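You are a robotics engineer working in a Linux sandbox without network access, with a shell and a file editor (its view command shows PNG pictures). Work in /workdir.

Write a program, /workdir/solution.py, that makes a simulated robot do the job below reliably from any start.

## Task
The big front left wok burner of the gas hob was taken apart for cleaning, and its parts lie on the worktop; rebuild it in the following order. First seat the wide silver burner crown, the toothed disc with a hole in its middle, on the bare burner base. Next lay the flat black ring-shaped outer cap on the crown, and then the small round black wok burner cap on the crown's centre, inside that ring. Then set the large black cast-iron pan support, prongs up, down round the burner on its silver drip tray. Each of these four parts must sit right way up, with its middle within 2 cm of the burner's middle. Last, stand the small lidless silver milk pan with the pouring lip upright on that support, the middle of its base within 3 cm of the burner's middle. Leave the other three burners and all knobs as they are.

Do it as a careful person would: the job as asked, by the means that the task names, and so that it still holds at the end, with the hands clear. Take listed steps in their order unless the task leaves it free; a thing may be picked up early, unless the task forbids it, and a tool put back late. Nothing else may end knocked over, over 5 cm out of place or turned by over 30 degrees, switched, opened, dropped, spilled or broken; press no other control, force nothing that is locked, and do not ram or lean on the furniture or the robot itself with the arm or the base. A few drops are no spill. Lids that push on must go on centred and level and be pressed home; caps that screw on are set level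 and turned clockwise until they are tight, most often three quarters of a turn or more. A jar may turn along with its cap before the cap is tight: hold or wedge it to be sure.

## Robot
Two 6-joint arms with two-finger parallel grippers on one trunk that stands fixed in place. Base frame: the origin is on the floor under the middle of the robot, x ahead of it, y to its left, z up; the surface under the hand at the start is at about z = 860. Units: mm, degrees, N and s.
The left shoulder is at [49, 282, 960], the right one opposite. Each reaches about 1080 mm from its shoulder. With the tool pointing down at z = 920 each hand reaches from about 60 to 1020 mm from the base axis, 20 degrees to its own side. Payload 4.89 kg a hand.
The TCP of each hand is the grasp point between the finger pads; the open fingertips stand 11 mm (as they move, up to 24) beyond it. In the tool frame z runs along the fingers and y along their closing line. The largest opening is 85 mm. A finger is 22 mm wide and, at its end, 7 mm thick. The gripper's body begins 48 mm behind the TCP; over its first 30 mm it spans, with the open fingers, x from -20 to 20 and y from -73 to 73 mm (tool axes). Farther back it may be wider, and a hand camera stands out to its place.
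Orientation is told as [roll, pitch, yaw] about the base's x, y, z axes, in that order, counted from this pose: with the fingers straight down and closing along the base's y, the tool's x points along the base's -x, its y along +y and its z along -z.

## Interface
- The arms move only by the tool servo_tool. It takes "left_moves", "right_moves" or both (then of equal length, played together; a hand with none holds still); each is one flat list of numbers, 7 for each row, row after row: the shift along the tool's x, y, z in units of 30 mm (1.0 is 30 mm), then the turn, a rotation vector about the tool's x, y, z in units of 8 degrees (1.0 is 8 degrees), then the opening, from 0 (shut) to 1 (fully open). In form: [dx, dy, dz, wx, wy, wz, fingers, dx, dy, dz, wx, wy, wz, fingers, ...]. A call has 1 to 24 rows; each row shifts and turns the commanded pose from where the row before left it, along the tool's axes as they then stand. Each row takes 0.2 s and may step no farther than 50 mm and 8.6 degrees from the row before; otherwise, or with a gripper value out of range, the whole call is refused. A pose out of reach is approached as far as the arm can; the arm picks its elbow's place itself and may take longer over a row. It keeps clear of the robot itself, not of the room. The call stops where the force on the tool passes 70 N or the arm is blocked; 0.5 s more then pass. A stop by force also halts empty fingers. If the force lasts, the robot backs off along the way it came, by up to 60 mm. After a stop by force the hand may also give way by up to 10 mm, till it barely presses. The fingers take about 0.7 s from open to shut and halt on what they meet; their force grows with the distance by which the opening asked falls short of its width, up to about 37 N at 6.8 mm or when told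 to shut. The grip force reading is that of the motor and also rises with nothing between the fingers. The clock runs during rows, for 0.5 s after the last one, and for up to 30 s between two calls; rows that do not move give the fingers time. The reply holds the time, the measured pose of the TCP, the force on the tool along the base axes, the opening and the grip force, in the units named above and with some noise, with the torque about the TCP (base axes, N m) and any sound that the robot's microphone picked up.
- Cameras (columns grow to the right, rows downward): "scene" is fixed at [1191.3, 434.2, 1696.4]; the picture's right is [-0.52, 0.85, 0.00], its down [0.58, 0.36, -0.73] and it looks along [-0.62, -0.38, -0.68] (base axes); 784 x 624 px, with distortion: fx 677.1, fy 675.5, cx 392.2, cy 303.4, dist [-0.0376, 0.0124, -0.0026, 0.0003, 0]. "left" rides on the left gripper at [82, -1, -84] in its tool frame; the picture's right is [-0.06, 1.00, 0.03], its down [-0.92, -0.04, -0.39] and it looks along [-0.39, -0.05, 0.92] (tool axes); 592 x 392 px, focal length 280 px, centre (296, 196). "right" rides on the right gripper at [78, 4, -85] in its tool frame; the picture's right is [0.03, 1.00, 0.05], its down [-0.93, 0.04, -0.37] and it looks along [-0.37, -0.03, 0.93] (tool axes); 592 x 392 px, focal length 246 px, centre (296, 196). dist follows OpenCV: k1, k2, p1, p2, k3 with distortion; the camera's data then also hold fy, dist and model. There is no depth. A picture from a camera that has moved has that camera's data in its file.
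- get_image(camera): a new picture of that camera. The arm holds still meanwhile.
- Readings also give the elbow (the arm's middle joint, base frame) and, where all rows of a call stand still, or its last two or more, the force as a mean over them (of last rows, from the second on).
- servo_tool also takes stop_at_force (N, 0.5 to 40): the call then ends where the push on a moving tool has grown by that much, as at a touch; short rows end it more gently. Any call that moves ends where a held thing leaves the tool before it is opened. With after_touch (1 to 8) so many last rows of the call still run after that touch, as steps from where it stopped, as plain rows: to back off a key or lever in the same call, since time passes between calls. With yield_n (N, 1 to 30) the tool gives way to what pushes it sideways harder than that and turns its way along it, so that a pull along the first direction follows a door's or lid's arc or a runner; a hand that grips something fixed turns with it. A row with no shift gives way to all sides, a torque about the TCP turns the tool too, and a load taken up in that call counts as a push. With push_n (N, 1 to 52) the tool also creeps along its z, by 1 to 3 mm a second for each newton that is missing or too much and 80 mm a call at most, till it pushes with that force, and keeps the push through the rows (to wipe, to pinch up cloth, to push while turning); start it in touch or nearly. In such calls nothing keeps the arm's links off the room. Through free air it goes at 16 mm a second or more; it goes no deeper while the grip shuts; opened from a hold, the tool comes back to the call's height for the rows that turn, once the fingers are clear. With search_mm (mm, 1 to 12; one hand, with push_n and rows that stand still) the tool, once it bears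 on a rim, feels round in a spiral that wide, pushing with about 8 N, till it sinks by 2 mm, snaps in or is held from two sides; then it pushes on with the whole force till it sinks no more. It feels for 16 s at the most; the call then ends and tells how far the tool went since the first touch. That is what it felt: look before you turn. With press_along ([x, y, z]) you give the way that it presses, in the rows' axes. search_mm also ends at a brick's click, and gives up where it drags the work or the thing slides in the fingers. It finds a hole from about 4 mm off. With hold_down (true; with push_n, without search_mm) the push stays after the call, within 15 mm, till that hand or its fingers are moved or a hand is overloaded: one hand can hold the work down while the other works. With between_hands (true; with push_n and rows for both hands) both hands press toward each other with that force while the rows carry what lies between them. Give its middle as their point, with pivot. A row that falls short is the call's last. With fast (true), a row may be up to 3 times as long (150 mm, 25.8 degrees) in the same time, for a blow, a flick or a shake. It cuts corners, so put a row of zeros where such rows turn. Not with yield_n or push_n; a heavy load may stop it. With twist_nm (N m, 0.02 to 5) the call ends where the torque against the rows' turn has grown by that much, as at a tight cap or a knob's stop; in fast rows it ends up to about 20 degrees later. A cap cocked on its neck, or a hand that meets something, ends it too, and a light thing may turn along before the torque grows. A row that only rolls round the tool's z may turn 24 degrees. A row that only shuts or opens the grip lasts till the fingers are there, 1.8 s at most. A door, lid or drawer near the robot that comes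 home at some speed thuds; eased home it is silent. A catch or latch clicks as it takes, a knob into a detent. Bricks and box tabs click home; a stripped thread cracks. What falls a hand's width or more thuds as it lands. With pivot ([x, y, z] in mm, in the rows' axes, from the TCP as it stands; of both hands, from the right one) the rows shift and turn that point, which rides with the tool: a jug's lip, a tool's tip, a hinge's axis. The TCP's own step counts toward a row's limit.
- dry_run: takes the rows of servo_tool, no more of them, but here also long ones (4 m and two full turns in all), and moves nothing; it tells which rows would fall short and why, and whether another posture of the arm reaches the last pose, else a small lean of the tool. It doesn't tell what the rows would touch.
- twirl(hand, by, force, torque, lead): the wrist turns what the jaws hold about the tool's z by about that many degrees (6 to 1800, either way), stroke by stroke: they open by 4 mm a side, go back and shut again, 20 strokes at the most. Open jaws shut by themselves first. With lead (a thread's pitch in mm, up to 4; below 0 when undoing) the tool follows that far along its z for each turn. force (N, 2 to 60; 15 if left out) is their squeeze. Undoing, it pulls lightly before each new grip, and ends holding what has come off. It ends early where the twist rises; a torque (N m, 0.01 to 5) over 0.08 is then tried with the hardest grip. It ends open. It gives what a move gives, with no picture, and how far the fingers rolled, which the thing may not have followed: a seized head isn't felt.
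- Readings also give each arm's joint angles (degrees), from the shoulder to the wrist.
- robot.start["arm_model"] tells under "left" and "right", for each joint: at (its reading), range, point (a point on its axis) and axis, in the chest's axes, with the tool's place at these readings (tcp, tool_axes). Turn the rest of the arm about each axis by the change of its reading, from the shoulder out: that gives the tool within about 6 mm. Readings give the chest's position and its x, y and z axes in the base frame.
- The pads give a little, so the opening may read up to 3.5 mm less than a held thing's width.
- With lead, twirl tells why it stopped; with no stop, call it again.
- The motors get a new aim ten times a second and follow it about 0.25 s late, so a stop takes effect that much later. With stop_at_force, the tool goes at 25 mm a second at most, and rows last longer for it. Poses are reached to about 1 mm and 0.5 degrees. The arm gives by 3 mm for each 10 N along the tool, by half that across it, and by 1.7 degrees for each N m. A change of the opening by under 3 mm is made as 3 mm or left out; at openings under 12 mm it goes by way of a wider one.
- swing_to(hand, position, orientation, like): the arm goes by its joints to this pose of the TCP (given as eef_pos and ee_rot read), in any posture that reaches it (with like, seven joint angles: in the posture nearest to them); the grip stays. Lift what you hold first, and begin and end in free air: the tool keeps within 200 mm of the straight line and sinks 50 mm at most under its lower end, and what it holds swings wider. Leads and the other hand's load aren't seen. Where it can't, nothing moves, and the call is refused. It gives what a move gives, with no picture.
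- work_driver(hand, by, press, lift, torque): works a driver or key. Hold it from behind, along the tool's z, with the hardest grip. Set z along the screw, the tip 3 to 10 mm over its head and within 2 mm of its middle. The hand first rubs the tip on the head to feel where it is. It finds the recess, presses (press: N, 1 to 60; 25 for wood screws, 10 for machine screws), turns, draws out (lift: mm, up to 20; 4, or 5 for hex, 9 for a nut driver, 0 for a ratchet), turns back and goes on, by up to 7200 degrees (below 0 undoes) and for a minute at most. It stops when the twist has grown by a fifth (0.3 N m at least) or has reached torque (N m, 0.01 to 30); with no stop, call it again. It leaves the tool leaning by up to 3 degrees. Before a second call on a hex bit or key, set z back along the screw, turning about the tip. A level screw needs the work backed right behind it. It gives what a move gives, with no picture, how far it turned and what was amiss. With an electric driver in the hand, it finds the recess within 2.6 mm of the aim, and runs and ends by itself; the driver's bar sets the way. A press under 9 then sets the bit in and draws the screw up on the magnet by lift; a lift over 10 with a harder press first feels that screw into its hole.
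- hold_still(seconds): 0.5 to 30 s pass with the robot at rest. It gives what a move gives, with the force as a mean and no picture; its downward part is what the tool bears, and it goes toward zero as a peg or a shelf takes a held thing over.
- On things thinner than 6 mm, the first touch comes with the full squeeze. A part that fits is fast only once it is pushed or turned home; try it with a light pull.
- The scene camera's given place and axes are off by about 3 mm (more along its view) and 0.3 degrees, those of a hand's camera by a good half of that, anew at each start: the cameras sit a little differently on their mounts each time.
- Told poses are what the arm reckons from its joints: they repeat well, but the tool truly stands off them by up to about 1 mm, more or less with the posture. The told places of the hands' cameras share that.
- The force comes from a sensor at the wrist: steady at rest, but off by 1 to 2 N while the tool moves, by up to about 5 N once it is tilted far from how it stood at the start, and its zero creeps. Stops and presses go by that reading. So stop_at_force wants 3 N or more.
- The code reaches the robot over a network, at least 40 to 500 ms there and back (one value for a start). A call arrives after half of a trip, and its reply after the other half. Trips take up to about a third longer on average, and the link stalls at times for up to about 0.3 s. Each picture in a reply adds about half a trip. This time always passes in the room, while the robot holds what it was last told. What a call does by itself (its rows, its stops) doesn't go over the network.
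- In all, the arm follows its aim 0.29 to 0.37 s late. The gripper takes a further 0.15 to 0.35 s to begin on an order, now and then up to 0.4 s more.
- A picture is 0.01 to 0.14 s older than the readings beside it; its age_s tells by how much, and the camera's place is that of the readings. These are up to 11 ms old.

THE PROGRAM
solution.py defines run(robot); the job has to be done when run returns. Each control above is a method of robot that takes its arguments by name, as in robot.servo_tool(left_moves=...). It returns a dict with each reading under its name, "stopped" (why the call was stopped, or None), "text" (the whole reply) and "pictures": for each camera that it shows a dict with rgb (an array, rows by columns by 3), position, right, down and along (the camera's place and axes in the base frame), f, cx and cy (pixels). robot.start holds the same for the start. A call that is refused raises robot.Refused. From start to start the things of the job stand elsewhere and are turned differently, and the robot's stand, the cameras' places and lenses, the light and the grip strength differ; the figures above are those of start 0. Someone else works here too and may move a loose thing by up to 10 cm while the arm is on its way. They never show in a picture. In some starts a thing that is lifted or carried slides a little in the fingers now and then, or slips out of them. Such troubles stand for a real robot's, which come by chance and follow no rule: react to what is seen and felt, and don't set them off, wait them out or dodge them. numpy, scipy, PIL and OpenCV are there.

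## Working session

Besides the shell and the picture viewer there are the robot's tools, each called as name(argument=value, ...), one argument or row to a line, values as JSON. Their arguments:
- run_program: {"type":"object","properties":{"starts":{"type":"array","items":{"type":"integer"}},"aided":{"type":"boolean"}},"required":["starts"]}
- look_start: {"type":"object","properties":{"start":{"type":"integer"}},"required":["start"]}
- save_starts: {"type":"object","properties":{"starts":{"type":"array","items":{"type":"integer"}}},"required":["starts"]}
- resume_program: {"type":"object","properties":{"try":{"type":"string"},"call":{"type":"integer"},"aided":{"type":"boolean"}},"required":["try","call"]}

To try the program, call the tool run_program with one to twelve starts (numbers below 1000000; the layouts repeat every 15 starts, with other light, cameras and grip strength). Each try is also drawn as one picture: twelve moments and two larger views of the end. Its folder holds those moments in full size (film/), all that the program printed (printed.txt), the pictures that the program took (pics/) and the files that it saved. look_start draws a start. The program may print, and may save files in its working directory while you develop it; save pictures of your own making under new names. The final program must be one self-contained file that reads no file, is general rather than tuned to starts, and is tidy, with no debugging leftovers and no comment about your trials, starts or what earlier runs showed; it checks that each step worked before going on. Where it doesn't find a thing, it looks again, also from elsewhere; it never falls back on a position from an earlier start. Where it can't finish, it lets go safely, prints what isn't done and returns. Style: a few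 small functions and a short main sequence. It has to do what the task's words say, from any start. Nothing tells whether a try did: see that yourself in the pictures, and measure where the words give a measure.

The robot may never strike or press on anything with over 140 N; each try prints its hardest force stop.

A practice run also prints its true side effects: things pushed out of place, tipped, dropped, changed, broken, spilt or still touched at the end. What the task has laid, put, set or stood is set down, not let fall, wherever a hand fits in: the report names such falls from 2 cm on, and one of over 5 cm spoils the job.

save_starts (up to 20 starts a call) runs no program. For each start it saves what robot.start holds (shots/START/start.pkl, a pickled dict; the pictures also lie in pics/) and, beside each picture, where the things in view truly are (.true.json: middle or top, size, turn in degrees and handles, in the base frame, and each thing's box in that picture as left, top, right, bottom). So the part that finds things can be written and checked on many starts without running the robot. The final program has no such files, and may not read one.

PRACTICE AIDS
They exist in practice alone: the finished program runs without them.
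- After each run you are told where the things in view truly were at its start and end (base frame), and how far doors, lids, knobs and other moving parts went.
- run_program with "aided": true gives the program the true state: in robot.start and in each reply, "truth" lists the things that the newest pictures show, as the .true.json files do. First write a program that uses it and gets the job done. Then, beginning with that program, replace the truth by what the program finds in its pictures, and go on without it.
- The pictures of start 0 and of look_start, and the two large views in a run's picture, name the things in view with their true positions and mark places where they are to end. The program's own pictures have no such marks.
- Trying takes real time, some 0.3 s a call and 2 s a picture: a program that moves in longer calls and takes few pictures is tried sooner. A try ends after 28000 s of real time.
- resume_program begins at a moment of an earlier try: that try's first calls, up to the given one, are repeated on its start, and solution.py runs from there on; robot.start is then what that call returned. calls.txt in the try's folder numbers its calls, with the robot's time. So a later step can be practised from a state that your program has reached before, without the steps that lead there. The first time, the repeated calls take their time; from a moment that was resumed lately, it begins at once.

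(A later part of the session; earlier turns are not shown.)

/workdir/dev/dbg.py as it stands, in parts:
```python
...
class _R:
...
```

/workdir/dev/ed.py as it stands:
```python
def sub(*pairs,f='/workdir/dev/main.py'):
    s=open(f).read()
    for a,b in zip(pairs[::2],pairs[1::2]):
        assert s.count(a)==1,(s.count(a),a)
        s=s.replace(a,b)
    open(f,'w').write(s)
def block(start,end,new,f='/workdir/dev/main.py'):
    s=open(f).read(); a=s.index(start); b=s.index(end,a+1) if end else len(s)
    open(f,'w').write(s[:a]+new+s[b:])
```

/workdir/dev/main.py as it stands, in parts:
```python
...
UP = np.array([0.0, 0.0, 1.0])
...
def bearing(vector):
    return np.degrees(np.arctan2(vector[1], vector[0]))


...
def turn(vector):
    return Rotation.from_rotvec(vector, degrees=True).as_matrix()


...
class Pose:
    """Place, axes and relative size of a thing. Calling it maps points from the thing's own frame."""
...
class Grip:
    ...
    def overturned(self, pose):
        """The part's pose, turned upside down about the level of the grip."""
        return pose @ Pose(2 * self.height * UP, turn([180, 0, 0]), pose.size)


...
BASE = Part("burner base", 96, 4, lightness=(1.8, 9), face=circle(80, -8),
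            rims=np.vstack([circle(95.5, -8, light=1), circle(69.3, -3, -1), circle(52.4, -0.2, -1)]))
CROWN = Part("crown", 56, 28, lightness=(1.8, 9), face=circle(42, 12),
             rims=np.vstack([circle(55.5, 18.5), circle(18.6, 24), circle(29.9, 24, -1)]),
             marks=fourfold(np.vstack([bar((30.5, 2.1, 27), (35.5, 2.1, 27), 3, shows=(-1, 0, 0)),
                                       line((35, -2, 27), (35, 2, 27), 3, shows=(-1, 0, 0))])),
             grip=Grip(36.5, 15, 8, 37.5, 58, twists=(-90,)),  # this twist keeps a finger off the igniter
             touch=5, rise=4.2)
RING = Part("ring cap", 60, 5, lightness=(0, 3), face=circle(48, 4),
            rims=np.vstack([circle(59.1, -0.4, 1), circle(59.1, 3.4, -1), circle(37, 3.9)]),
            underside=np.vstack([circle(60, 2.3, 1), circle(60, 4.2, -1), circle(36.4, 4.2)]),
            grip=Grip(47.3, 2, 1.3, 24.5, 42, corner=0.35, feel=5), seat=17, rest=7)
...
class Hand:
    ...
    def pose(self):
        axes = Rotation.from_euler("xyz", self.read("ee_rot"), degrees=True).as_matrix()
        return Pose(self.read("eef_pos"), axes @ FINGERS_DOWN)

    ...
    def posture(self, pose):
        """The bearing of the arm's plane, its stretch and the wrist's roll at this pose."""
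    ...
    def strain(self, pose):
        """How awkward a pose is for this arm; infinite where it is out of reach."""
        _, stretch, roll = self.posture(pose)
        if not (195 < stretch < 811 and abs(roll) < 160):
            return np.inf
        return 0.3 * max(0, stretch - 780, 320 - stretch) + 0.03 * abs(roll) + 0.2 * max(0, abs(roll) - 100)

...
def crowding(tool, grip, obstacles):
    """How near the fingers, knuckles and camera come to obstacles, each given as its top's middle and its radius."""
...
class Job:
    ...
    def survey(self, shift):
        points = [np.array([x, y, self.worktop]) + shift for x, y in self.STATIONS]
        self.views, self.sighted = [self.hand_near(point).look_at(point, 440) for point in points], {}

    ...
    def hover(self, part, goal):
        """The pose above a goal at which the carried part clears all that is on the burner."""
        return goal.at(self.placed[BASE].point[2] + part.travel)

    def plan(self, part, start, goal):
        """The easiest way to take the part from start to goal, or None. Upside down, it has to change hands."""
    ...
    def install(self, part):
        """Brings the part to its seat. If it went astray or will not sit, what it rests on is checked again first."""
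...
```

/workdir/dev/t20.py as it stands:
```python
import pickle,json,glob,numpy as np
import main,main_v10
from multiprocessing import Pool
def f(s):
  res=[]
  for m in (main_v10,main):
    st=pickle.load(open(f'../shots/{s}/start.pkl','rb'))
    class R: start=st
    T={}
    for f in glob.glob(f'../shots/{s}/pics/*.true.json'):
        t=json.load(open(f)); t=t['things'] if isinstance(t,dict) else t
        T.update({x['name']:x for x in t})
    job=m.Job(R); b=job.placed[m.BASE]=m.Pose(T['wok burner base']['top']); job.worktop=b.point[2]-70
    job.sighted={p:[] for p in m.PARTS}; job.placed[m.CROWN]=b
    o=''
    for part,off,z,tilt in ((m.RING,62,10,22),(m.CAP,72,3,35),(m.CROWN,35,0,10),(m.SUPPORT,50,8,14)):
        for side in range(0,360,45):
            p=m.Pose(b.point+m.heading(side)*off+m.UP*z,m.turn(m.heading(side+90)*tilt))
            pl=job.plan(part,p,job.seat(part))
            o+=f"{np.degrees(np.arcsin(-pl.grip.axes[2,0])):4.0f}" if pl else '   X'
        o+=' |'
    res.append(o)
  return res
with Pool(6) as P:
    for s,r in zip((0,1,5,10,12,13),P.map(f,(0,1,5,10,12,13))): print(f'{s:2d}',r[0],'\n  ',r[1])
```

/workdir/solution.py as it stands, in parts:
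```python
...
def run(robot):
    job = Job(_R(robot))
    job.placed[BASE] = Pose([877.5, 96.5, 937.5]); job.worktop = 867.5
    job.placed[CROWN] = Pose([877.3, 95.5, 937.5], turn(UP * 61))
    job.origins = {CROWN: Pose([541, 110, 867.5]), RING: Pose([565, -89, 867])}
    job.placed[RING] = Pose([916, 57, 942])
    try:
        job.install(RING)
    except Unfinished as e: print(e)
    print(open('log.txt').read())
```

resume_program(
  try="040_start2000",
  call=78,
  aided=true,
)

```text
start 2000: the program crashed; ended at 153 s after 4 calls; force stops 0; side effects: none; picture: runs/043_start2000/film.png
truly, at the start (base frame, mm): wok burner crown middle [541.0, 110.0, 882.0], turned -30.0 degrees; wok burner base top [877.0, 96.0, 937.0], turned -93.0 degrees; ring-shaped outer burner cap middle [565.0, -89.0, 869.0], turned 75.0 degrees; wok burner head top [541.0, 110.0, 887.0], turned -30.0 degrees; wok burner cap middle [592.0, -283.0, 872.0], turned -67.0 degrees; large pan support middle [537.0, 311.0, 895.0], turned 2.0 degrees; wok burner drip tray top [877.0, 96.0, 925.0], turned -93.0 degrees; milk pan middle [457.0, -500.0, 917.0], turned -111.0 degrees; wok burner top [537.0, 311.0, 923.0], turned 3.0 degrees; back right burner knob middle [773.0, -183.0, 946.0], turned to 0.0 degrees (shut 0.0, open 180.0); small burner knob middle [770.0, -244.0, 946.0], turned to 0.0 degrees (shut 0.0, open 180.0); battery middle [789.0, 301.0, 898.0], turned -143.0 degrees; back left burner knob middle [776.0, -122.0, 946.0], turned to 0.0 degrees (shut 0.0, open 180.0); back right burner knob top middle [773.0, -183.0, 933.0], slid to -0.0 (shut 0.0, open 3.0); small burner knob top middle [770.0, -244.0, 933.0], slid to -0.0 (shut 0.0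, open 3.0); back left burner knob top middle [776.0, -122.0, 933.0], slid to -0.0 (shut 0.0, open 3.0)
truly, at the end (base frame, mm): wok burner crown middle [877.0, 95.0, 952.0], turned 56.0 degrees; wok burner base top [877.0, 96.0, 937.0], turned -93.0 degrees; ring-shaped outer burner cap middle [926.0, 57.0, 950.0], turned -60.0 degrees; wok burner head top [877.0, 95.0, 957.0], turned 56.0 degrees; wok burner cap middle [592.0, -283.0, 872.0], turned -67.0 degrees; large pan support middle [537.0, 311.0, 895.0], turned 2.0 degrees; wok burner drip tray top [877.0, 96.0, 925.0], turned -93.0 degrees; milk pan middle [457.0, -500.0, 917.0], turned -111.0 degrees; wok burner top [537.0, 311.0, 923.0], turned 3.0 degrees; gas hob middle [995.0, -73.0, 906.0], turned -93.0 degrees; wok burner knob middle [779.0, -61.0, 946.0], turned to 0.0 degrees (shut 0.0, open 180.0); wok burner knob top middle [779.0, -61.0, 933.0], slid to -0.0 (shut 0.0, open 3.0); battery drawer middle [792.0, 113.0, 884.0], slid to 0.0 (shut 0.0, open 82.0); burner cap middle [1117.0, 98.0, 950.0], turned -93.0 degrees; pan support middle [1117.0, 98.0, 951.0], turned -96.0 degrees; burner crown middle [1117.0, 98.0, 944.0], turned -93.0 degrees
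truly, parts that move: back right burner knob turns from 0 (shut) to 180 (open) degrees: 0 at the start, 0 to 0 on the way, 0 at the end; small burner knob turns from 0 (shut) to 180 (open) degrees: 0 at the start, 0 to 0 on the way, 0 at the end; back left burner knob turns from 0 (shut) to 180 (open) degrees: 0 at the start, 0 to 0 on the way, 0 at the end; back right burner knob top slides from 0 (shut) to 3 (open) mm: -0 at the start, -0 to -0 on the way, -0 at the end; small burner knob top slides from 0 (shut) to 3 (open) mm: -0 at the start, -0 to -0 on the way, -0 at the end; back left burner knob top slides from 0 (shut) to 3 (open) mm: -0 at the start, -0 to -0 on the way, -0 at the end; wok burner knob turns from 0 (shut) to 180 (open) degrees: 0 at the start, 0 to 0 on the way, 0 at the end; wok burner knob top slides from 0 (shut) to 3 (open) mm: -0 at the start, -0 to -0 on the way, -0 at the end
Traceback (most recent call last):
  File "solution.py", line 844, in run
    job.install(RING)
    ~~~~~~~~~~~^^^^^^
  File "solution.py", line 760, in install
    pose = self.move(part, self.next_plan(part, pose, aside=doubt >= 3))
                           ~~~~~~~~~~~~~~^^^^^^^^^^^^^^^^^^^^^^^^^^^^^^
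  File "solution.py", line 738, in next_plan
    plan = next(filter(None, (self.plan(part, pose, goal) for goal in goals)), None)
  File "solution.py", line 738, in <genexpr>
    plan = next(filter(None, (self.plan(part, pose, goal) for goal in goals)), None)
                              ~~~~~~~~~^^^^^^^^^^^^^^^^^^
  File "solution.py", line 804, in g
    r = f(*a, **k); after(r, *a, **k); return r
  File "solution.py", line 643, in plan
    obstacles, grip, best = self.obstacles(part), part.grip, (np.inf, None)
                            ~~~~~~~~~~~~~~^^^^^^
  File "solution.py", line 635, in obstacles
    return [hob] + self.loose_parts(part) + [(lug, 3) for lug in lugs] + [(bump, 10) for bump in self.bumps]
                   ~~~~~~~~~~~~~~~~^^^^^^
  File "solution.py", line 630, in loose_parts
    if other is not part and other not in self.placed for pose in self.candidates(other)[:1]]
                                                                  ~~~~~~~~~~~~~~~^^^^^^^
  File "solution.py", line 572, in candidates
    for pose in sightings(self.views, part, self.worktop + np.array((42, 98) if part is BASE else (0, 84))):
                ~~~~~~~~~^^^^^^^^^^^^^^^^^^^^^^^^^^^^^^^^^^^^^^^^^^^^^^^^^^^^^^^^^^^^^^^^^^^^^^^^^^^^^^^^^^
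  File "solution.py", line 804, in g
    r = f(*a, **k); after(r, *a, **k); return r
                    ~~~~~^^^^^^^^^^^^
  File "solution.py", line 827, in <lambda>
    _wrap(None, 'sightings', lambda r, v, part, h: (_log(' sighted v%d' % v[0].n, part.name, *[p.point.round() for p in r[:5]]), _rec('sight', views=[x.n for x in v], part=part.name, heights=list(h))))
                                                                          ~^^^
IndexError: list index out of range
```

```bash
cd /workdir && sed -i 's/^    job.placed\[RING\] = Pose(\[916, 57, 942\])/&; job.survey(0)/' solution.py && tail -12 solution.py > dev/r2000.py; tail -8 solution.py
```

```text
    job.placed[BASE] = Pose([877.5, 96.5, 937.5]); job.worktop = 867.5
    job.placed[CROWN] = Pose([877.3, 95.5, 937.5], turn(UP * 61))
    job.origins = {CROWN: Pose([541, 110, 867.5]), RING: Pose([565, -89, 867])}
    job.placed[RING] = Pose([916, 57, 942]); job.survey(0)
    try:
        job.install(RING)
    except Unfinished as e: print(e)
    print(open('log.txt').read())
```

resume_program(
  try="040_start2000",
  call=78,
  aided=true,
)

```text
start 2000: the program ran to its end; ended at 784 s after 344 calls; force stops 0; side effects: none; picture: runs/044_start2000/film.png
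truly, at the start (base frame, mm): wok burner crown middle [541.0, 110.0, 882.0], turned -30.0 degrees; wok burner base top [877.0, 96.0, 937.0], turned -93.0 degrees; ring-shaped outer burner cap middle [565.0, -89.0, 869.0], turned 75.0 degrees; wok burner head top [541.0, 110.0, 887.0], turned -30.0 degrees; wok burner cap middle [592.0, -283.0, 872.0], turned -67.0 degrees; large pan support middle [537.0, 311.0, 895.0], turned 2.0 degrees; wok burner drip tray top [877.0, 96.0, 925.0], turned -93.0 degrees; milk pan middle [457.0, -500.0, 917.0], turned -111.0 degrees; wok burner top [537.0, 311.0, 923.0], turned 3.0 degrees; back right burner knob middle [773.0, -183.0, 946.0], turned to 0.0 degrees (shut 0.0, open 180.0); small burner knob middle [770.0, -244.0, 946.0], turned to 0.0 degrees (shut 0.0, open 180.0); battery middle [789.0, 301.0, 898.0], turned -143.0 degrees; back left burner knob middle [776.0, -122.0, 946.0], turned to 0.0 degrees (shut 0.0, open 180.0); back right burner knob top middle [773.0, -183.0, 933.0], slid to -0.0 (shut 0.0, open 3.0); small burner knob top middle [770.0, -244.0, 933.0], slid to -0.0 (shut 0.0, open 3.0); back left burner knob top middle [776.0, -122.0, 933.0], slid to -0.0 (shut 0.0, open 3.0)
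truly, at the end (base frame, mm): wok burner crown middle [877.0, 99.0, 952.0], turned -169.0 degrees; wok burner base top [877.0, 99.0, 937.0], turned -94.0 degrees; ring-shaped outer burner cap middle [878.0, 100.0, 957.0], turned 112.0 degrees; wok burner head top [877.0, 99.0, 957.0], turned -169.0 degrees; wok burner cap middle [592.0, -283.0, 872.0], turned -67.0 degrees; large pan support middle [537.0, 311.0, 895.0], turned 2.0 degrees; wok burner drip tray top [877.0, 99.0, 925.0], turned -94.0 degrees; milk pan middle [457.0, -500.0, 917.0], turned -111.0 degrees; wok burner top [537.0, 311.0, 923.0], turned 3.0 degrees; battery drawer middle [792.0, 117.0, 884.0], slid to 0.0 (shut 0.0, open 82.0); wok burner knob middle [777.0, -57.0, 946.0], turned to 0.0 degrees (shut 0.0, open 180.0); wok burner knob top middle [777.0, -57.0, 933.0], slid to -0.0 (shut 0.0, open 3.0); gas hob middle [993.0, -71.0, 906.0], turned -94.0 degrees; burner cap middle [1116.0, 98.0, 950.0], turned -94.0 degrees; pan support middle [1116.0, 98.0, 951.0], turned -97.0 degrees; burner crown middle [1116.0, 98.0, 944.0], turned -94.0 degrees
truly, parts that move: back right burner knob turns from 0 (shut) to 180 (open) degrees: 0 at the start, 0 to 0.2 on the way, 0.2 at the end; small burner knob turns from 0 (shut) to 180 (open) degrees: 0 at the start, 0 to 0.2 on the way, 0 at the end; back left burner knob turns from 0 (shut) to 180 (open) degrees: 0 at the start, 0 to 0 on the way, 0 at the end; back right burner knob top slides from 0 (shut) to 3 (open) mm: -0 at the start, -0 to -0 on the way, -0 at the end; small burner knob top slides from 0 (shut) to 3 (open) mm: -0 at the start, -0 to 3 on the way, -0 at the end; back left burner knob top slides from 0 (shut) to 3 (open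) mm: -0 at the start, -0 to -0 on the way, -0 at the end; battery drawer slides from 0 (shut) to 82 (open) mm: 0 at the start, 0 to 0 on the way, 0 at the end; wok burner knob turns from 0 (shut) to 180 (open) degrees: 0 at the start, 0 to 0 on the way, 0 at the end
TRUE [877.  99. 937.] tilt None yaw -94.0
  684  sighted v61 ring cap [565. -88. 865.] [566. -89. 863.] [565. -87. 865.] [607. 175. 864.] [623. 164. 860.]
  684  sighted v61 centre cap [ 591. -285.  864.] [ 592. -283.  863.] [ 890. -173.  953.] [ 887. -181.  957.] [ 796. -106.  855.]
  684  sighted v61 pan support [539. 312. 866.] [538. 311. 865.] [ 911. -184.  897.]
  684  sighted v61 milk pan [ 487. -433.  867.] [ 486. -432.  868.] [894. 106. 874.] [894. 103. 873.] [863.  94. 890.]
  684  plan crown ('left', 'sides -46 150 lean 0 twist -90') goal [877.9 100.  937. ]
  697    pre v72 [-1.3 -0.8  0.6] 0.80
  705      slow end - aim [-0.2  0.8  0.3] F [0.1 0.5 0.7]
  707    held v73 [610.8 161.5 866.9] tilt 0.1 yaw -46 size 1.007 slid [-1.5  1.2 -0.2] [-0.  -0.1  0. ] sh 0.76 0.76 0.74 0.75 | TRUE [611.  161.  867.8] tilt 0 yaw -5.0
  707    take True gap 39.6 N 54.4 off [-1.6  0.1  0.4]
  722    held v74 [877.2 103.3 982.3] tilt 0.2 yaw 150 size 1.007 slid [0.  0.1 0.2] [-0.1 -0.1 -0.1] sh 0.75 0.75 0.71 0.75 | TRUE [877.  102.  983.8] tilt 0 yaw -169.0
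  730      stop row 13 (left hand): the force on the tool changed by as much as  [846.4 116.3 966.5] F [-0.6  0.4 -1. ] gap 39.6
  730      slow end - aim [-0.1 -0.4  5.8] F [-0.6  0.4 -1. ]
  739  measure v75 crown [877.5  99.6 936.9] tilt 0.7 yaw 14 size 1.007 sh 0.63 | TRUE [877.   99.  937.8] tilt 0 yaw -169.0
  739 SEATED crown [-0.3 -0.4 -0.1] tilt 0.7
  739  plan ring cap ('left', 'sides 60 150 lean 0 twist -90') goal [877.5  99.6 954. ]
  745    pre v77 [0.8 1.  0.2] 0.93
  753      stop row 11 (left hand): the force on the tool changed by as much as  [589.1 -46.1 889.4] F [-0.6  0.   1.2] gap 42.5
  753      slow end - aim [-0.1 -0.1  3.3] F [-0.6  0.   1.2]
  756    held v78 [565.5 -87.2 866.4] tilt 0.6 yaw 60 size 1.000 slid [-0.1 -0.3  0.4] [0.7 0.1 0. ] sh 0.73 0.72 0.74 0.70 | TRUE [566.  -87.  866.9] tilt 0 yaw 22.0
  756    take True gap 24.8 N 54.9 off [0.8 1.  0.2]
  768    held v79 [876.2  99.8 980.3] tilt 0.5 yaw 150 size 1.000 slid [ 0.1  1.1 -0.5] [-0.4 -0.3 -0. ] sh 0.56 0.55 0.53 0.59 | TRUE [877.   99.  980.9] tilt 0 yaw 113.0
  774      stop row 12 (left hand): the force on the tool changed by as much as  [837.5 123.5 985.3] F [-0.2  0.4  0.8] gap 24.8
  774      slow end - aim [0.  0.6 5.8] F [-0.2  0.4  0.8]
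  783  measure v80 ring cap [878.2 100.6 954.4] tilt 0.5 yaw 150 size 1.000 sh 0.71 | TRUE [878.  100.  954.9] tilt 0 yaw 112.0
  783 SEATED ring cap [0.5 0.8 0.4] tilt 0.5
```

```bash
cd /workdir/runs/044_start2000; grep -v "sighted\|slow end" log.txt | sed -n '1,75p' | cut -c1-175 | sed 's/the force on the tool changed by as much as w*//; s/ size [0-9.]*//'
```

```text
  182  measure v8 ring cap [927.5  57.4 949.5] tilt 157.8 yaw 1 sh 0.48 | TRUE [926.   57.  947.9] tilt 22 yaw -60.0
  182  plan ring cap ('right', 'sides 87 170 lean 50 twist 90') goal [565. -89. 867.]
  194      SHORT [-3.  -2.1 -1.8]
  201      SHORT [-2.  1. -3.]
  202    pre v10 [-1.5 -1.3  1.8] 0.89
  211      stop row 11 (right hand): [925.2  96.2 980.8] F [ 0.8  0.2 -0.7] gap 42.5
  214    held v11 [926.1  57.1 946.9] tilt 22.3 yaw 87 slid [ 1.7 -0.2 -0.1] [-0.7 -1.  -0.9] sh 0.95 0.96 0.95 0.96 | TRUE [928.   57.  947.9] tilt 23 yaw -52.0
  214    take True gap 22.3 N 48.4 off [-1.5 -1.   0. ]
  231      stop row 7 (right hand): the arm was blocked (forearm on something ou [ 592.2  -66.8 1147.4] F [-0.4 -0.6 -4.8] gap 22.0
  231      side right False [31.2 14.2 13.2] [12.1 12.2 34. ] [  6.9  60.3   0.   56.7 -47.4  51.1 -37.9] gap 22.0 [-0.4 -0.6 -4.8]
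  258      SHORT [-47.  -50.3  -0.1]
  273      stop row 9 (right hand):  [925.2  98.6 984.9] F [-0.3  0.4 -0.1] gap 22.0
  288      SHORT [-1.2  0.3 -3.2]
  290  measure v12 ring cap [923.3  61.6 947.9] tilt 22.0 yaw 87 sh 0.68 | TRUE [924.   60.  947.9] tilt 22 yaw -48.0
  290  plan ring cap ('left', 'sides 102 180 lean 40 twist 90') goal [565. -89. 867.]
  300    pre v14 [-1.1 -0.8  0.9] 0.82
  309      stop row 12 (left hand):  [913.8  96.4 986.4] F [-0.6  1.  -1.1] gap 41.6
  311    held v15 [917.6  59.3 948.8] tilt 22.6 yaw 102 slid [-3.5 -0.  -3. ] [ 0.4 -0.8  0.4] sh 0.92 0.89 0.90 0.90 | TRUE [919.   58.  947.9] tilt 23 yaw -55.0
  311    take True gap 22.9 N 49.3 off [-1.5 -1.  -0.2]
  322    held v16 [564.9 -93.2 979.8] tilt 1.6 yaw -180 slid [ 0.  -0.3 -0. ] [ 0.5 -0.5  0.4] sh 0.89 0.90 0.89 0.89 | TRUE [565.  -92.  979.9] tilt 2 yaw 22.0
  344      SHORT [3.2 0.1 1.7]
  350  measure v17 ring cap [564.7 -87.9 866.7] tilt 0.4 yaw -180 sh 0.98 | TRUE [565.  -87.  866.9] tilt 0 yaw 22.0
  361  measure v19 crown [876.2 100.1 937.8] tilt 0.6 yaw 149 sh 0.67 | TRUE [876.   99.  937.8] tilt 0 yaw 55.0
  361 NOT SEATED crown [-1.3  3.6  0.3] tilt 0.6
  361  plan crown ('left', 'sides 149 150 lean 0 twist -90') goal [877.5  96.5 937.5]
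  369    pre v21 [-0.2 -0.1 -0.3] 0.81
  378    held v22 [876.  100.4 937.3] tilt 0.5 yaw 148 slid [-0.6  1.9  0.9] [-0.2  0.1  0.9] sh 0.71 0.65 0.68 0.68 | TRUE [876.  100.  937.8] tilt 0 yaw 57.0
  378    take True gap 40.0 N 54.8 off [ 1.2 -0.9  0.4]
  383    held v23 [876.5  98.  980.6] tilt 0.4 yaw 149 slid [ 0.4 -0.3  0.1] [ 0.1 -0.3  0.1] sh 0.71 0.74 0.75 0.77 | TRUE [877.   97.  980.8] tilt 0 yaw 58.0
  390      stop row 10 (left hand):  [846.7 113.2 972. ] F [-0.3  0.5 -1.1] gap 40.0
  392    held v24 [878.   95.7 951.3] tilt 0.5 yaw 149 slid [ 0.3 -0.  -0.4] [-0.3 -0.2  1.2] sh 0.71 0.75 0.72 0.75 | TRUE [878.   95.  950.8] tilt 0 yaw 59.0
  397      stop row 9 (left hand):  [846.3 113.1 972. ] F [-0.7  0.7  0.2] gap 40.0
  399    held v25 [877.5  97.  951.5] tilt 0.3 yaw 150 slid [-0.6 -0.2  0.3] [0.2 0.3 0.2] sh 0.72 0.68 0.66 0.72 | TRUE [877.   96.  951.8] tilt 1 yaw 60.0
  404      stop row 9 (left hand):  [847.3 112.5 971.8] F [-0.5  0.9 -2. ] gap 40.0
  406    held v26 [878.4  96.8 951.6] tilt 0.1 yaw 150 slid [-0.1 -0.1 -0.5] [-0.   0.1  0.6] sh 0.69 0.74 0.71 0.72 | TRUE [878.   96.  951.8] tilt 1 yaw 60.0
  412      stop row 10 (left hand):  [844.9 113.3 971.5] F [-0.6  0.7  1. ] gap 40.0
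  413    held v27 [876.2  97.8 951. ] tilt 0.2 yaw 150 slid [0.3 0.1 0.4] [ 0.  -0.3 -0.5] sh 0.75 0.67 0.75 0.71 | TRUE [876.   97.  950.8] tilt 1 yaw 60.0
  418      stop row 9 (left hand):  [845.3 111.9 971.9] F [-0.5  0.7 -1.2] gap 40.0
  420    held v28 [876.6  95.7 951.3] tilt 0.3 yaw 150 slid [-0.1  0.  -0.4] [0.1 0.  0. ] sh 0.70 0.69 0.69 0.72 | TRUE [877.   95.  951.8] tilt 1 yaw 60.0
  426      stop row 10 (left hand):  [847.4 113.7 971.8] F [-1.   0.6 -0.9] gap 40.0
  427    held v29 [878.4  97.8 951.6] tilt 0.1 yaw 150 slid [ 0.1 -0.   0.1] [-0.1  0.2 -0. ] sh 0.70 0.69 0.69 0.73 | TRUE [879.   97.  951.8] tilt 0 yaw 60.0
  433      stop row 9 (left hand):  [845.2 112.1 971.9] F [-0.5  1.  -1.9] gap 40.0
  434    held v30 [876.   96.3 951.4] tilt 0.2 yaw 150 slid [-0.  0.  0.] [ 0.2 -0.   0.1] sh 0.70 0.72 0.72 0.68 | TRUE [876.   96.  951.8] tilt 0 yaw 60.0
  440      stop row 10 (left hand):  [847.1 111.3 972. ] F [-0.5  0.7 -1.3] gap 40.0
  442    held v31 [878.   95.5 950.9] tilt 0.7 yaw 149 slid [-0.1  0.1 -0.1] [0.3 0.4 0.3] sh 0.71 0.75 0.70 0.75 | TRUE [878.   95.  950.8] tilt 1 yaw 57.0
  447      stop row 9 (left hand):  [848.  111.7 972.5] F [-0.3  0.4 -0.5] gap 39.6
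  456  measure v32 crown [879.2  98.  940.6] tilt 3.5 yaw 151 sh 0.73 | TRUE [880.   96.  939.8] tilt 3 yaw 58.0
  456 NOT SEATED crown [1.7 1.5 3.1] tilt 3.5
  456  plan crown ('left', 'sides 151 150 lean 0 twist -90') goal [877.5  96.5 937.5]
  462    pre v34 [ 0.1 -0.2 -0. ] 0.90
  472    held v35 [877.8  98.2 940.6] tilt 2.6 yaw 153 slid [-0.3  1.2  0.2] [ 0.9  0.2 -1.3] sh 0.72 0.70 0.68 0.68 | TRUE [878.   97.  939.8] tilt 3 yaw 58.0
  472    take True gap 40.0 N 54.7 off [-0.6 -0.6  0.2]
  476    held v36 [877.6  97.3 981.2] tilt 0.6 yaw 153 slid [-0.4 -0.   0.6] [-0.7 -0.3 -2.2] sh 0.77 0.78 0.77 0.77 | TRUE [877.   97.  981.8] tilt 1 yaw 56.0
  484      stop row 9 (left hand):  [847.7 115.9 971.9] F [ 0.1  0.6 -1.2] gap 40.0
  485    held v37 [877.5  96.1 951. ] tilt 0.4 yaw 150 slid [ 0.1  0.4 -0.1] [-0.2  0.3  0.1] sh 0.73 0.76 0.74 0.76 | TRUE [878.   96.  950.8] tilt 0 yaw 53.0
  490      stop row 9 (left hand):  [847.7 115.6 971.8] F [-0.6  1.  -1.6] gap 40.0
  492    held v38 [877.4  96.9 951.2] tilt 0.1 yaw 149 slid [ 0.1 -0.1  0.1] [-0.1 -0.   0.8] sh 0.73 0.77 0.74 0.73 | TRUE [877.   96.  950.8] tilt 1 yaw 53.0
  497      stop row 10 (left hand):  [849.1 115.  972.1] F [-0.8  0.2 -0.7] gap 40.0
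  499    held v39 [878.5  96.3 951.6] tilt 0.1 yaw 150 slid [ 0.2  0.  -0.4] [0.1 0.  0.4] sh 0.78 0.79 0.74 0.77 | TRUE [879.   96.  951.8] tilt 1 yaw 54.0
  504      stop row 9 (left hand):  [846.8 115.5 971.8] F [ 0.   0.8 -1.2] gap 40.0
  506    held v40 [876.7  96.8 951.1] tilt 0.1 yaw 151 slid [ 0.2 -0.2  0.1] [ 0.   0.1 -0.9] sh 0.73 0.75 0.72 0.73 | TRUE [877.   97.  950.8] tilt 1 yaw 54.0
  512      stop row 10 (left hand):  [846.8 114.4 972. ] F [-0.4  0.5 -1.8] gap 40.0
  513    held v41 [876.8  95.4 951.1] tilt 0.2 yaw 149 slid [-0.3 -0.  -0. ] [-0.1 -0.2  1. ] sh 0.74 0.72 0.79 0.73 | TRUE [877.   95.  950.8] tilt 1 yaw 53.0
  519      stop row 9 (left hand):  [848. 116. 972.] F [-0.6  0.9 -1.1] gap 40.0
  520    held v42 [877.7  97.8 951.8] tilt 0.1 yaw 151 slid [-0.2  0.2 -0. ] [ 0.   0.2 -0.7] sh 0.73 0.74 0.72 0.76 | TRUE [878.   97.  951.8] tilt 1 yaw 54.0
  526      stop row 9 (left hand):  [846.2 115.4 971.8] F [-0.3  0.9 -1.3] gap 40.0
  527    held v43 [876.8  96.6 951.4] tilt 0.1 yaw 149 slid [ 0.  -0.3  0.1] [ 0.  -0.1  0.9] sh 0.78 0.78 0.76 0.71 | TRUE [877.   96.  950.8] tilt 1 yaw 54.0
  533      stop row 9 (left hand):  [847.8 114.4 972.4] F [-0.6  0.8  0. ] gap 39.6
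  534    held v44 [879.2  96.3 951.3] tilt 0.4 yaw 149 slid [-0.6 -0.2  0.5] [ 0.3 -0.3  1. ] sh 0.72 0.74 0.75 0.80 | TRUE [879.   96.  950.8] tilt 1 yaw 52.0
  540      stop row 9 (left hand):  [846.4 113.9 972.4] F [-0.5  1.  -0.8] gap 39.6
  549  measure v45 crown [877.   97.8 940.6] tilt 2.6 yaw -34 sh 0.72 | TRUE [877.   96.  939.8] tilt 3 yaw 53.0
  549 NOT SEATED crown [-0.5  1.3  3.1] tilt 2.6
  549  plan crown ('left', 'sides 116 60 lean 0 twist -90') goal [541.  110.  867.5]
  554    pre v47 [-0.1  0.1 -0.7] 0.84
  563    held v48 [876.  100.4 937.7] tilt 1.0 yaw 116 slid [0.3 2.8 2.7] [ 1.2  0.9 -0.3] sh 0.67 0.66 0.26 0.30 | TRUE [876.   99.  937.8] tilt 0 yaw 54.0
```

```bash
cd /workdir/dev && python - <<'E'
from ed import sub,block
sub('''"""The bearing of the arm's plane, its stretch and the wrist's roll at this pose."""''',
    '''"""The bearing of the arm's plane, its stretch, the wrist's roll and its height over the shoulder."""''',
    "bearing(-link @ pose.axes)\n","bearing(-link @ pose.axes), forearm[2]\n",
    '''infinite where it is out of reach."""
        _, stretch, roll = self.posture(pose)
        if not (195 < stretch < 811 and abs(roll) < 160):''',
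    '''infinite if it is out of reach or brings the forearm low."""
        _, stretch, roll, height = self.posture(pose)
        if not (195 < stretch < 811 and abs(roll) < 160 and height > 100):''')
block('    def plan(self, part, start, goal):','        if part.radius * np.radians(start.tilt) < 2','''    def plan(self, part, start, goal):
        """The easiest way to take the part from start to goal, or None. Flat on its face, it should change hands."""
        obstacles, grip, best = self.obstacles(part), part.grip, (np.inf, None)
        ways = [(hand, hand, lean) for hand in self.hands for lean in grip.leans]
        if start.tilt > 170:
            ways += [(*hands, 0) for hands in itertools.permutations(self.hands)]
        if start.tilt > 90:
            start = grip.overturned(start)
''')
sub("for (hand, last), twist, lean in itertools.product(pairs, grip.twists, grip.leans):","for (hand, last, lean), twist in itertools.product(ways, grip.twists):",
    "1.5 * abs(lean) + 30 * (last is not self.hands[0])","1.5 * abs(lean) + 30 * (last is not self.hands[0]) + 150 * (last is hand)",
    "aside=doubt >= 3))","aside=doubt >= 3 or pose.tilt > 90))")
E
awk 'length>120' main.py; grep -n "strain(" main.py
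```

```text
402:    def strain(self, pose):
655:            takes = [hand.strain(pose @ tool + UP * 30) + 3 * crowding(pose @ tool, grip, obstacles)
657:            puts = [last.strain(self.hover(part, pose) @ tool) + 3 * crowding(pose @ tool, grip, obstacles)
```

```bash
cd /workdir/dev && python - <<'E'
from ed import sub,block
sub('''            puts = [last.strain(self.hover(part, pose) @ tool) + 3 * crowding(pose @ tool, grip, obstacles)
                    for pose in goals]''','''            puts = [max(last.strain(above @ tool) for above in (pose + UP * 30, self.hover(part, pose)))
                    + 3 * crowding(pose @ tool, grip, obstacles) for pose in goals]''')
E
sed -n 640,665p main.py; python t19.py; python t20.py
```

```text
    def plan(self, part, start, goal):
        """The easiest way to take the part from start to goal, or None. Flat on its face, it should change hands."""
        obstacles, grip, best = self.obstacles(part), part.grip, (np.inf, None)
        ways = [(hand, hand, lean) for hand in self.hands for lean in grip.leans]
        if start.tilt > 170:
            ways += [(*hands, 0) for hands in itertools.permutations(self.hands)]
        if start.tilt > 90:
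            start = grip.overturned(start)
        if part.radius * np.radians(start.tilt) < 2:  # too little to tell from level
            start = Pose(start.point, turn(UP * bearing(start.axes[:, 0])), start.size)
        starts = [start.turned(UP * side) for side in grip.sides]
        goals = [Pose(goal.point, turn(UP * side), start.size) for side in range(0, 360, 10)]
        for (hand, last, lean), twist in itertools.product(ways, grip.twists):
            tool = grip.tool(twist, lean, start.size)
            takes = [hand.strain(pose @ tool + UP * 30) + 3 * crowding(pose @ tool, grip, obstacles)
                     - 2 * grip.radius * pose.axes[2, 0] for pose in starts]
            puts = [max(last.strain(above @ tool) for above in (pose + UP * 30, self.hover(part, pose)))
                    + 3 * crowding(pose @ tool, grip, obstacles) for pose in goals]
            cost = min(takes) + min(puts) + 1.5 * abs(lean) + 30 * (last is not self.hands[0]) + 150 * (last is hand)
            if cost < best[0]:
                best = cost, Plan(hand, last, starts[np.argmin(takes)], goals[np.argmin(puts)], tool)
        return best[1]

    def take(self, part, plan):
        """Grips the part if it still lies where it was measured. Gives its pose in the hand, or None."""
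0 0 ['l-0', 'l-0', 'l5', 'l-0', 'r-38'] 
1 0 ['l-0', 'l-0', 'l-0', 'l-0', 'r-38'] 
2 0 ['l-0', 'l-0', 'l-0', 'l-0', 'r-38'] 
3 0 ['l-0', 'l-0', 'l-0', 'l-0', 'r-38'] 
4 0 ['l-0', 'l-0', 'l-0', 'l-0', 'r-38'] 
5 0 ['l-0', 'l-0', 'l5', 'l-0', 'r-38'] 
6 0 ['l-0', 'l-0', 'l-0', 'l-0', 'r-38'] 
7 0 ['l-0', 'l-0', 'l-0', 'l-0', 'r-38'] 
8 0 ['l-0', 'l-0', 'l5', 'l-0', 'r-38'] 
9 0 ['l-0', 'l-0', 'l5', 'l-0', 'r-38'] 
10 0 ['l10', 'l10', 'l15', 'l-0', 'r-38'] 
11 0 ['l-0', 'l-0', 'l-0', 'l-0', 'r-38'] 
12 0 ['l5', 'l-0', 'l10', 'l-0', 'r-38'] 
13 0 ['l-0', 'l-0', 'l-0', 'l-0', 'r-38'] ['l-0', 'l-0', 'l5', 'l-0', 'r-38']
13 1 ['l-0', 'l-0', 'l-0', 'l-0', 'r-38'] ['l-0', 'l-0', 'l5', 'l-0', 'r-38']
13 2 ['l-0', 'l-0', 'l-0', 'l-0', 'r-38'] ['l-0', 'l-0', 'l5', 'l-0', 'r-38']
14 0 ['l-0', 'l-0', 'l-10', 'l-0', 'r-38'] 
 0    X  25  -0  -0  -0  -0  25  30 |   X  30   5   5   5   5 -25   X |  25 -10  -0  -0  -0  -0  15  20 |  30  10  10  -0  -0  -0  15  30 | 
    -40  25  -0  -0  -0  -0  25  30 |   X  30   5   5   5   5 -25 -45 |  25 -10  -0  -0  -0  -0  15  20 |  30  10  10  -0  -0  -0  15  30 |
 1   30  15  -0  -0  -0  -0  -0  25 |   X  25  -0  -0  -0  -0   5   X |  10  -0  -0  -0  -0  -0  -0  -0 |  20  -0  -0  -0  -0  -0  -0  15 | 
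     30  15  -0  -0  -0  -0  -0  25 | -50  25  -0  -0  -0  -0   5 -40 |  10  -0  -0  -0  -0  -0  -0  -0 |  20  -0  -0  -0  -0  -0  -0  15 |
 5    X  25  -0  -0  -0  -0  25  30 |   X  30   5   5   5   5 -25   X |  25 -10  -0  -0  -0  -0  15  20 |  30  10   5  -0  -0  -0  10  25 | 
    -35  25  -0  -0  -0  -0  25  30 |   X  30   5   5   5   5 -30 -50 |  25 -10  -0  -0  -0  -0  15  20 |  30  10   5  -0  -0  -0  10  25 |
10    X  30  10  10 -10  10  30   X |   X   X -20 -20 -15 -20 -30   X |  30  25 -15  20  20  15  25  30 |   X  30  15  -0  15   5  20  30 | 
    -45  30  10  10 -10  10  30 -35 |   X -40 -20 -15 -15 -20 -30 -45 |  30  25 -15  20  20  15  25  30 |   X  30  15  -0  15   5  20 -40 |
12    X  30  -0   5  -0  -0  30   X |   X   X -10 -10 -10 -10  25   X |  30 -20   5   5   5   5  20  25 |   X  30  15  -0   5  -0  15   X | 
    -45  30  -0   5  -0  -0  30 -45 |   X -50 -10 -10 -10 -10  25   X |  30 -20   5   5   5   5  20  25 |   X  30  15  -0   5  -0  15 -50 |
13    X  30  -0  -0  -0  -0  10   X |   X  30  -0  -0   5  -0  20   X |  20 -10  -0  -0  -0  -0  -0  15 |  30  20   5  -0  -0  -0  10  25 | 
    -40  30  -0  -0  -0  -0  10 -35 |   X  30   5   5   5   5  20 -50 |  20 -10  -0  -0  -0  -0  -0  15 |  30  20   5  -0  -0  -0  10  25 |
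```

```bash
cd /workdir/dev && python - <<'E'
from ed import sub,block
block('    def strain(self, pose):','            return np.inf','''    def strain(self, pose, rise):
        """How awkward it is to come down to a pose from that high; infinite if out of reach or too low for the arm."""
        _, stretch, roll, height = self.posture(pose + UP * rise)
        if not (195 < stretch < 811 and abs(roll) < 160 and height - rise > 70):
''')
sub("hand.strain(pose @ tool + UP * 30)","hand.strain(pose @ tool, 30)",
'''            puts = [max(last.strain(above @ tool) for above in (pose + UP * 30, self.hover(part, pose)))
                    + 3 * crowding(pose @ tool, grip, obstacles) for pose in goals]''',
'''            puts = [last.strain(pose @ tool, rise) + 3 * crowding(pose @ tool, grip, obstacles) for pose in goals]''',
'''        for (hand, last, lean), twist in''','''        rise = self.hover(part, goal).point[2] - goal.point[2]
        for (hand, last, lean), twist in''')
E
awk 'length>120' main.py; python t19.py | grep -c '\] \['; cat main.py dbg.py > ../solution.py; cat >> ../solution.py <<'E'
def run(robot):
    job = Job(_R(robot))
    job.placed[BASE] = Pose([877.5, 96.5, 937.5]); job.worktop = 867.5
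    job.placed[CROWN] = Pose([877.3, 95.5, 937.5], turn(UP * 61))
    job.origins = {CROWN: Pose([541, 110, 867.5]), RING: Pose([565, -89, 867])}
    job.placed[RING] = Pose([916, 57, 942]); job.survey(0)
    try:
        job.install(RING)
    except Unfinished as e: print(e)
E
cat > lg.sh <<'E'
grep -v "sighted\|slow end\|SHORT" /workdir/runs/$1*/log.txt | cut -c1-175 | sed 's/the force on the tool changed by as much as w*//; s/ size [0-9.]*//'
E
```

```text
0
```

resume_program(
  try="040_start2000",
  call=78,
  aided=true,
)

```text
start 2000: the program ran to its end; ended at 383 s after 118 calls; force stops 0; side effects: none; picture: runs/045_start2000/film.png
truly, at the start (base frame, mm): wok burner crown middle [541.0, 110.0, 882.0], turned -30.0 degrees; wok burner base top [877.0, 96.0, 937.0], turned -93.0 degrees; ring-shaped outer burner cap middle [565.0, -89.0, 869.0], turned 75.0 degrees; wok burner head top [541.0, 110.0, 887.0], turned -30.0 degrees; wok burner cap middle [592.0, -283.0, 872.0], turned -67.0 degrees; large pan support middle [537.0, 311.0, 895.0], turned 2.0 degrees; wok burner drip tray top [877.0, 96.0, 925.0], turned -93.0 degrees; milk pan middle [457.0, -500.0, 917.0], turned -111.0 degrees; wok burner top [537.0, 311.0, 923.0], turned 3.0 degrees; back right burner knob middle [773.0, -183.0, 946.0], turned to 0.0 degrees (shut 0.0, open 180.0); small burner knob middle [770.0, -244.0, 946.0], turned to 0.0 degrees (shut 0.0, open 180.0); battery middle [789.0, 301.0, 898.0], turned -143.0 degrees; back left burner knob middle [776.0, -122.0, 946.0], turned to 0.0 degrees (shut 0.0, open 180.0); back right burner knob top middle [773.0, -183.0, 933.0], slid to -0.0 (shut 0.0, open 3.0); small burner knob top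 middle [770.0, -244.0, 933.0], slid to -0.0 (shut 0.0, open 3.0); back left burner knob top middle [776.0, -122.0, 933.0], slid to -0.0 (shut 0.0, open 3.0)
truly, at the end (base frame, mm): wok burner crown middle [878.0, 95.0, 952.0], turned 56.0 degrees; wok burner base top [877.0, 96.0, 937.0], turned -93.0 degrees; ring-shaped outer burner cap middle [878.0, 96.0, 957.0], turned -33.0 degrees; wok burner head top [878.0, 95.0, 957.0], turned 56.0 degrees; wok burner cap middle [592.0, -283.0, 872.0], turned -67.0 degrees; large pan support middle [537.0, 311.0, 895.0], turned 2.0 degrees; wok burner drip tray top [877.0, 96.0, 925.0], turned -93.0 degrees; milk pan middle [457.0, -500.0, 917.0], turned -111.0 degrees; wok burner top [537.0, 311.0, 923.0], turned 3.0 degrees; battery drawer middle [792.0, 113.0, 884.0], slid to 0.0 (shut 0.0, open 82.0); wok burner knob middle [779.0, -61.0, 946.0], turned to 0.0 degrees (shut 0.0, open 180.0); wok burner knob top middle [779.0, -61.0, 933.0], slid to -0.0 (shut 0.0, open 3.0); gas hob middle [995.0, -73.0, 906.0], turned -93.0 degrees; burner cap middle [1117.0, 98.0, 950.0], turned -93.0 degrees; pan support middle [1117.0, 98.0, 951.0], turned -96.0 degrees; burner crown middle [1117.0, 98.0, 944.0], turned -93.0 degrees
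truly, parts that move: back right burner knob turns from 0 (shut) to 180 (open) degrees: 0 at the start, 0 to 0 on the way, 0 at the end; small burner knob turns from 0 (shut) to 180 (open) degrees: 0 at the start, 0 to 0 on the way, 0 at the end; back left burner knob turns from 0 (shut) to 180 (open) degrees: 0 at the start, 0 to 0 on the way, 0 at the end; back right burner knob top slides from 0 (shut) to 3 (open) mm: -0 at the start, -0 to -0 on the way, -0 at the end; small burner knob top slides from 0 (shut) to 3 (open) mm: -0 at the start, -0 to -0 on the way, -0 at the end; back left burner knob top slides from 0 (shut) to 3 (open) mm: -0 at the start, -0 to -0 on the way, -0 at the end; battery drawer slides from 0 (shut) to 82 (open) mm: 0 at the start, 0 to 0 on the way, 0 at the end; wok burner knob turns from 0 (shut) to 180 (open) degrees: 0 at the start, 0 to 0 on the way, 0 at the end
```

```bash
cd /workdir/dev && sh lg.sh 045
```

```text
  183  measure v8 ring cap [927.7  57.4 949.6] tilt 157.9 yaw 1 sh 0.45 | TRUE [926.   57.  947.9] tilt 22 yaw -60.0
  183  plan ring cap ('left', 'sides 102 180 lean 40 twist 90') goal [565. -89. 867.]
  197    pre v10 [-1.7 -0.5  2.9] 0.80
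  206      stop row 11 (left hand):  [917.1  93.6 986.2] F [-0.6  0.7 -0.1] gap 41.6
  209    held v11 [924.8  57.8 948.5] tilt 22.0 yaw 102 slid [-0.2 -0.8 -0.6] [0.3 0.1 0.3] sh 0.92 0.91 0.89 0.92 | TRUE [926.   57.  947.9] tilt 22 yaw -60.0
  209    take True gap 22.3 N 46.7 off [-1.3 -0.8  1.6]
  220    held v12 [563.9 -89.6 982.2] tilt 0.5 yaw -180 slid [0.4 0.  0.1] [ 0.3 -0.   0.2] sh 0.89 0.90 0.88 0.91 | TRUE [564.  -89.  981.9] tilt 0 yaw 18.0
  248  measure v13 ring cap [564.9 -90.2 866.5] tilt 0.2 yaw -180 sh 0.99 | TRUE [565.  -90.  866.9] tilt 0 yaw 17.0
  258  measure v15 crown [877.6  96.1 937.7] tilt 0.4 yaw -121 sh 0.75 | TRUE [877.   95.  937.8] tilt 0 yaw 56.0
  258 SEATED crown [ 0.1 -0.4  0.2] tilt 0.4
  258  plan ring cap ('left', 'sides -135 -170 lean 0 twist 90') goal [877.6  96.1 954.7]
  264    pre v17 [1.8 0.5 0.6] 0.84
  272      stop row 11 (left hand):  [ 533.2 -123.1  889.6] F [-0.2  0.8  1.3] gap 41.9
  275    take False gap 12.8 N 0.5 off [2.2 0.3 0.9]
  290  measure v18 ring cap None sh 0.25 | TRUE [580.  -16.  866.9] tilt 0 yaw 17.0
  325  measure v27 ring cap [579.9 -17.3 867.2] tilt 0.2 yaw 0 sh 0.99 | TRUE [580.  -16.  866.9] tilt 0 yaw 17.0
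  336  measure v29 crown [877.5  95.9 937.7] tilt 0.6 yaw -31 sh 0.71 | TRUE [877.   95.  937.8] tilt 0 yaw 56.0
  336 SEATED crown [ 0.  -0.6  0.2] tilt 0.6
  336  plan ring cap ('left', 'sides -120 -170 lean 0 twist 90') goal [877.5  95.9 954.7]
  345    pre v31 [0.9 0.9 0.6] 0.86
  353      stop row 11 (left hand):  [557.3 -57.7 890.1] F [-0.3  0.2  1.3] gap 41.9
  356    held v32 [580.1 -17.3 867.8] tilt 0.2 yaw -120 slid [ 0.5 -0.9 -1. ] [-0.2 -0.1  0. ] sh 0.73 0.56 0.73 0.74 | TRUE [580.  -17.  867.9] tilt 0 yaw 17.0
  356    take True gap 23.2 N 50.6 off [ 1.1  0.5 -0.3]
  367    held v33 [876.2  97.  982.7] tilt 0.4 yaw -170 slid [-0.3  0.  -0. ] [-0.   0.1 -0. ] sh 0.75 0.59 0.63 0.53 | TRUE [876.   96.  981.9] tilt 0 yaw -33.0
  373      stop row 13 (left hand):  [832.7  88.5 985.4] F [0.1 0.6 0.5] gap 23.2
  383  measure v34 ring cap [878.2  97.2 954.9] tilt 0.8 yaw -170 sh 0.74 | TRUE [878.   96.  954.9] tilt 0 yaw -33.0
  383 SEATED ring cap [0.3 0.8 0.1] tilt 0.8
```

```bash
cd /workdir/dev && cp main.py main_v11.py && cp main.py ../solution.py; diff main_v10.py main.py; grep -l "tilt 1[0-9][0-9]\." ../runs/*/log.txt; grep -h "measure.*tilt 1[0-9][0-9]\." ../runs/*/log.txt | cut -c1-150 | tail -14
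```

```text
131c131
<     leans: tuple = tuple(range(-30, 31, 5))
---
>     leans: tuple = tuple(range(-50, 31, 5))  # below zero, the camera rises
138c138
<         pad = [lean * self.corner, 0, finger_length(self.width) - self.depth]
---
>         pad = [max(lean * self.corner, -10.5), 0, finger_length(self.width) - self.depth]
394c394
<         """The bearing of the arm's plane, its stretch and the wrist's roll at this pose."""
---
>         """The bearing of the arm's plane, its stretch, the wrist's roll and its height over the shoulder."""
400c400
<         return plane, np.hypot(forearm @ heading(plane), forearm[2]), bearing(-link @ pose.axes)
---
>         return plane, np.hypot(forearm @ heading(plane), forearm[2]), bearing(-link @ pose.axes), forearm[2]
402,405c402,405
<     def strain(self, pose):
<         """How awkward a pose is for this arm; infinite where it is out of reach."""
<         _, stretch, roll = self.posture(pose)
<         if not (195 < stretch < 811 and abs(roll) < 160):
---
>     def strain(self, pose, rise):
>         """How awkward it is to come down to a pose from that high; infinite if out of reach or too low for the arm."""
>         _, stretch, roll, height = self.posture(pose + UP * rise)
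>         if not (195 < stretch < 811 and abs(roll) < 160 and height - rise > 70):
642c642
<         """The easiest way to take the part from start to goal, or None. Upside down, it has to change hands."""
---
>         """The easiest way to take the part from start to goal, or None. Flat on its face, it should change hands."""
644c644,646
<         pairs = zip(self.hands, self.hands)
---
>         ways = [(hand, hand, lean) for hand in self.hands for lean in grip.leans]
>         if start.tilt > 170:
>             ways += [(*hands, 0) for hands in itertools.permutations(self.hands)]
646c648
<             start, pairs = grip.overturned(start), zip(self.hands, self.hands[::-1])
---
>             start = grip.overturned(start)
651c653,654
<         for (hand, last), twist, lean in itertools.product(pairs, grip.twists, grip.leans):
---
>         rise = self.hover(part, goal).point[2] - goal.point[2]
>         for (hand, last, lean), twist in itertools.product(ways, grip.twists):
653c656
<             takes = [hand.strain(pose @ tool + UP * 30) + 3 * crowding(pose @ tool, grip, obstacles)
---
>             takes = [hand.strain(pose @ tool, 30) + 3 * crowding(pose @ tool, grip, obstacles)
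655,657c658,659
<             puts = [last.strain(self.hover(part, pose) @ tool) + 3 * crowding(pose @ tool, grip, obstacles)
<                     for pose in goals]
<             cost = min(takes) + min(puts) + 1.5 * abs(lean) + 30 * (last is not self.hands[0])
---
>             puts = [last.strain(pose @ tool, rise) + 3 * crowding(pose @ tool, grip, obstacles) for pose in goals]
>             cost = min(takes) + min(puts) + 1.5 * abs(lean) + 30 * (last is not self.hands[0]) + 150 * (last is hand)
760c762
<             pose = self.move(part, self.next_plan(part, pose, aside=doubt >= 3))
---
>             pose = self.move(part, self.next_plan(part, pose, aside=doubt >= 3 or pose.tilt > 90))
../runs/019_start9/log.txt
../runs/024_start39/log.txt
../runs/025_start26/log.txt
../runs/037_start97/log.txt
../runs/043_start2000/log.txt
../runs/044_start2000/log.txt
../runs/045_start2000/log.txt
  460  measure v8 centre cap [ 530.2 -335.5  861.2] tilt 179.3 yaw 90 size 0.997 sh 0.98 | TRUE [ 529.  -336.   850.5] tilt 180 yaw -120.0
  498  measure v12 centre cap [ 531.8 -336.6  860.6] tilt 179.2 yaw -0 size 0.997 sh 0.98 | TRUE [ 531.  -337.   850.5] tilt 180 yaw -120.0
  609  measure v56 centre cap [ 477.8 -292.1  859.2] tilt 178.9 yaw 90 size 1.003 sh 0.97 | TRUE [ 477.  -291.   850.5] tilt 180 yaw -77.0
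  177  measure v22 ring cap [496.5 -46.7 858.1] tilt 178.6 yaw 60 size 1.002 sh 0.50 
  355  measure v34 centre cap [ 540.6 -241.8  864.9] tilt 179.2 yaw -130 size 1.000 sh 0.95 | TRUE [ 540.  -241.   854.5] tilt 180 yaw 170.0
  398  measure v71 centre cap [643.2 144.8 865.7] tilt 179.2 yaw 0 size 1.002 sh 0.96 | TRUE [643.  145.  855.5] tilt 180 yaw 116.0
  486  measure v86 centre cap [530.5 181.5 865.8] tilt 179.2 yaw 0 size 1.003 sh 0.98 | TRUE [530.  182.  855.5] tilt 180 yaw 61.0
  153  measure v1 ring cap [927.6  57.2 949.4] tilt 157.9 yaw 1 size 1.000 sh 0.49 | TRUE [926.   57.  947.9] tilt 22 yaw -60.0
  182  measure v8 ring cap [927.5  57.4 949.5] tilt 157.8 yaw 1 size 1.000 sh 0.48 | TRUE [926.   57.  947.9] tilt 22 yaw -60.0
  183  measure v8 ring cap [927.7  57.4 949.6] tilt 157.9 yaw 1 size 1.000 sh 0.45 | TRUE [926.   57.  947.9] tilt 22 yaw -60.0
```

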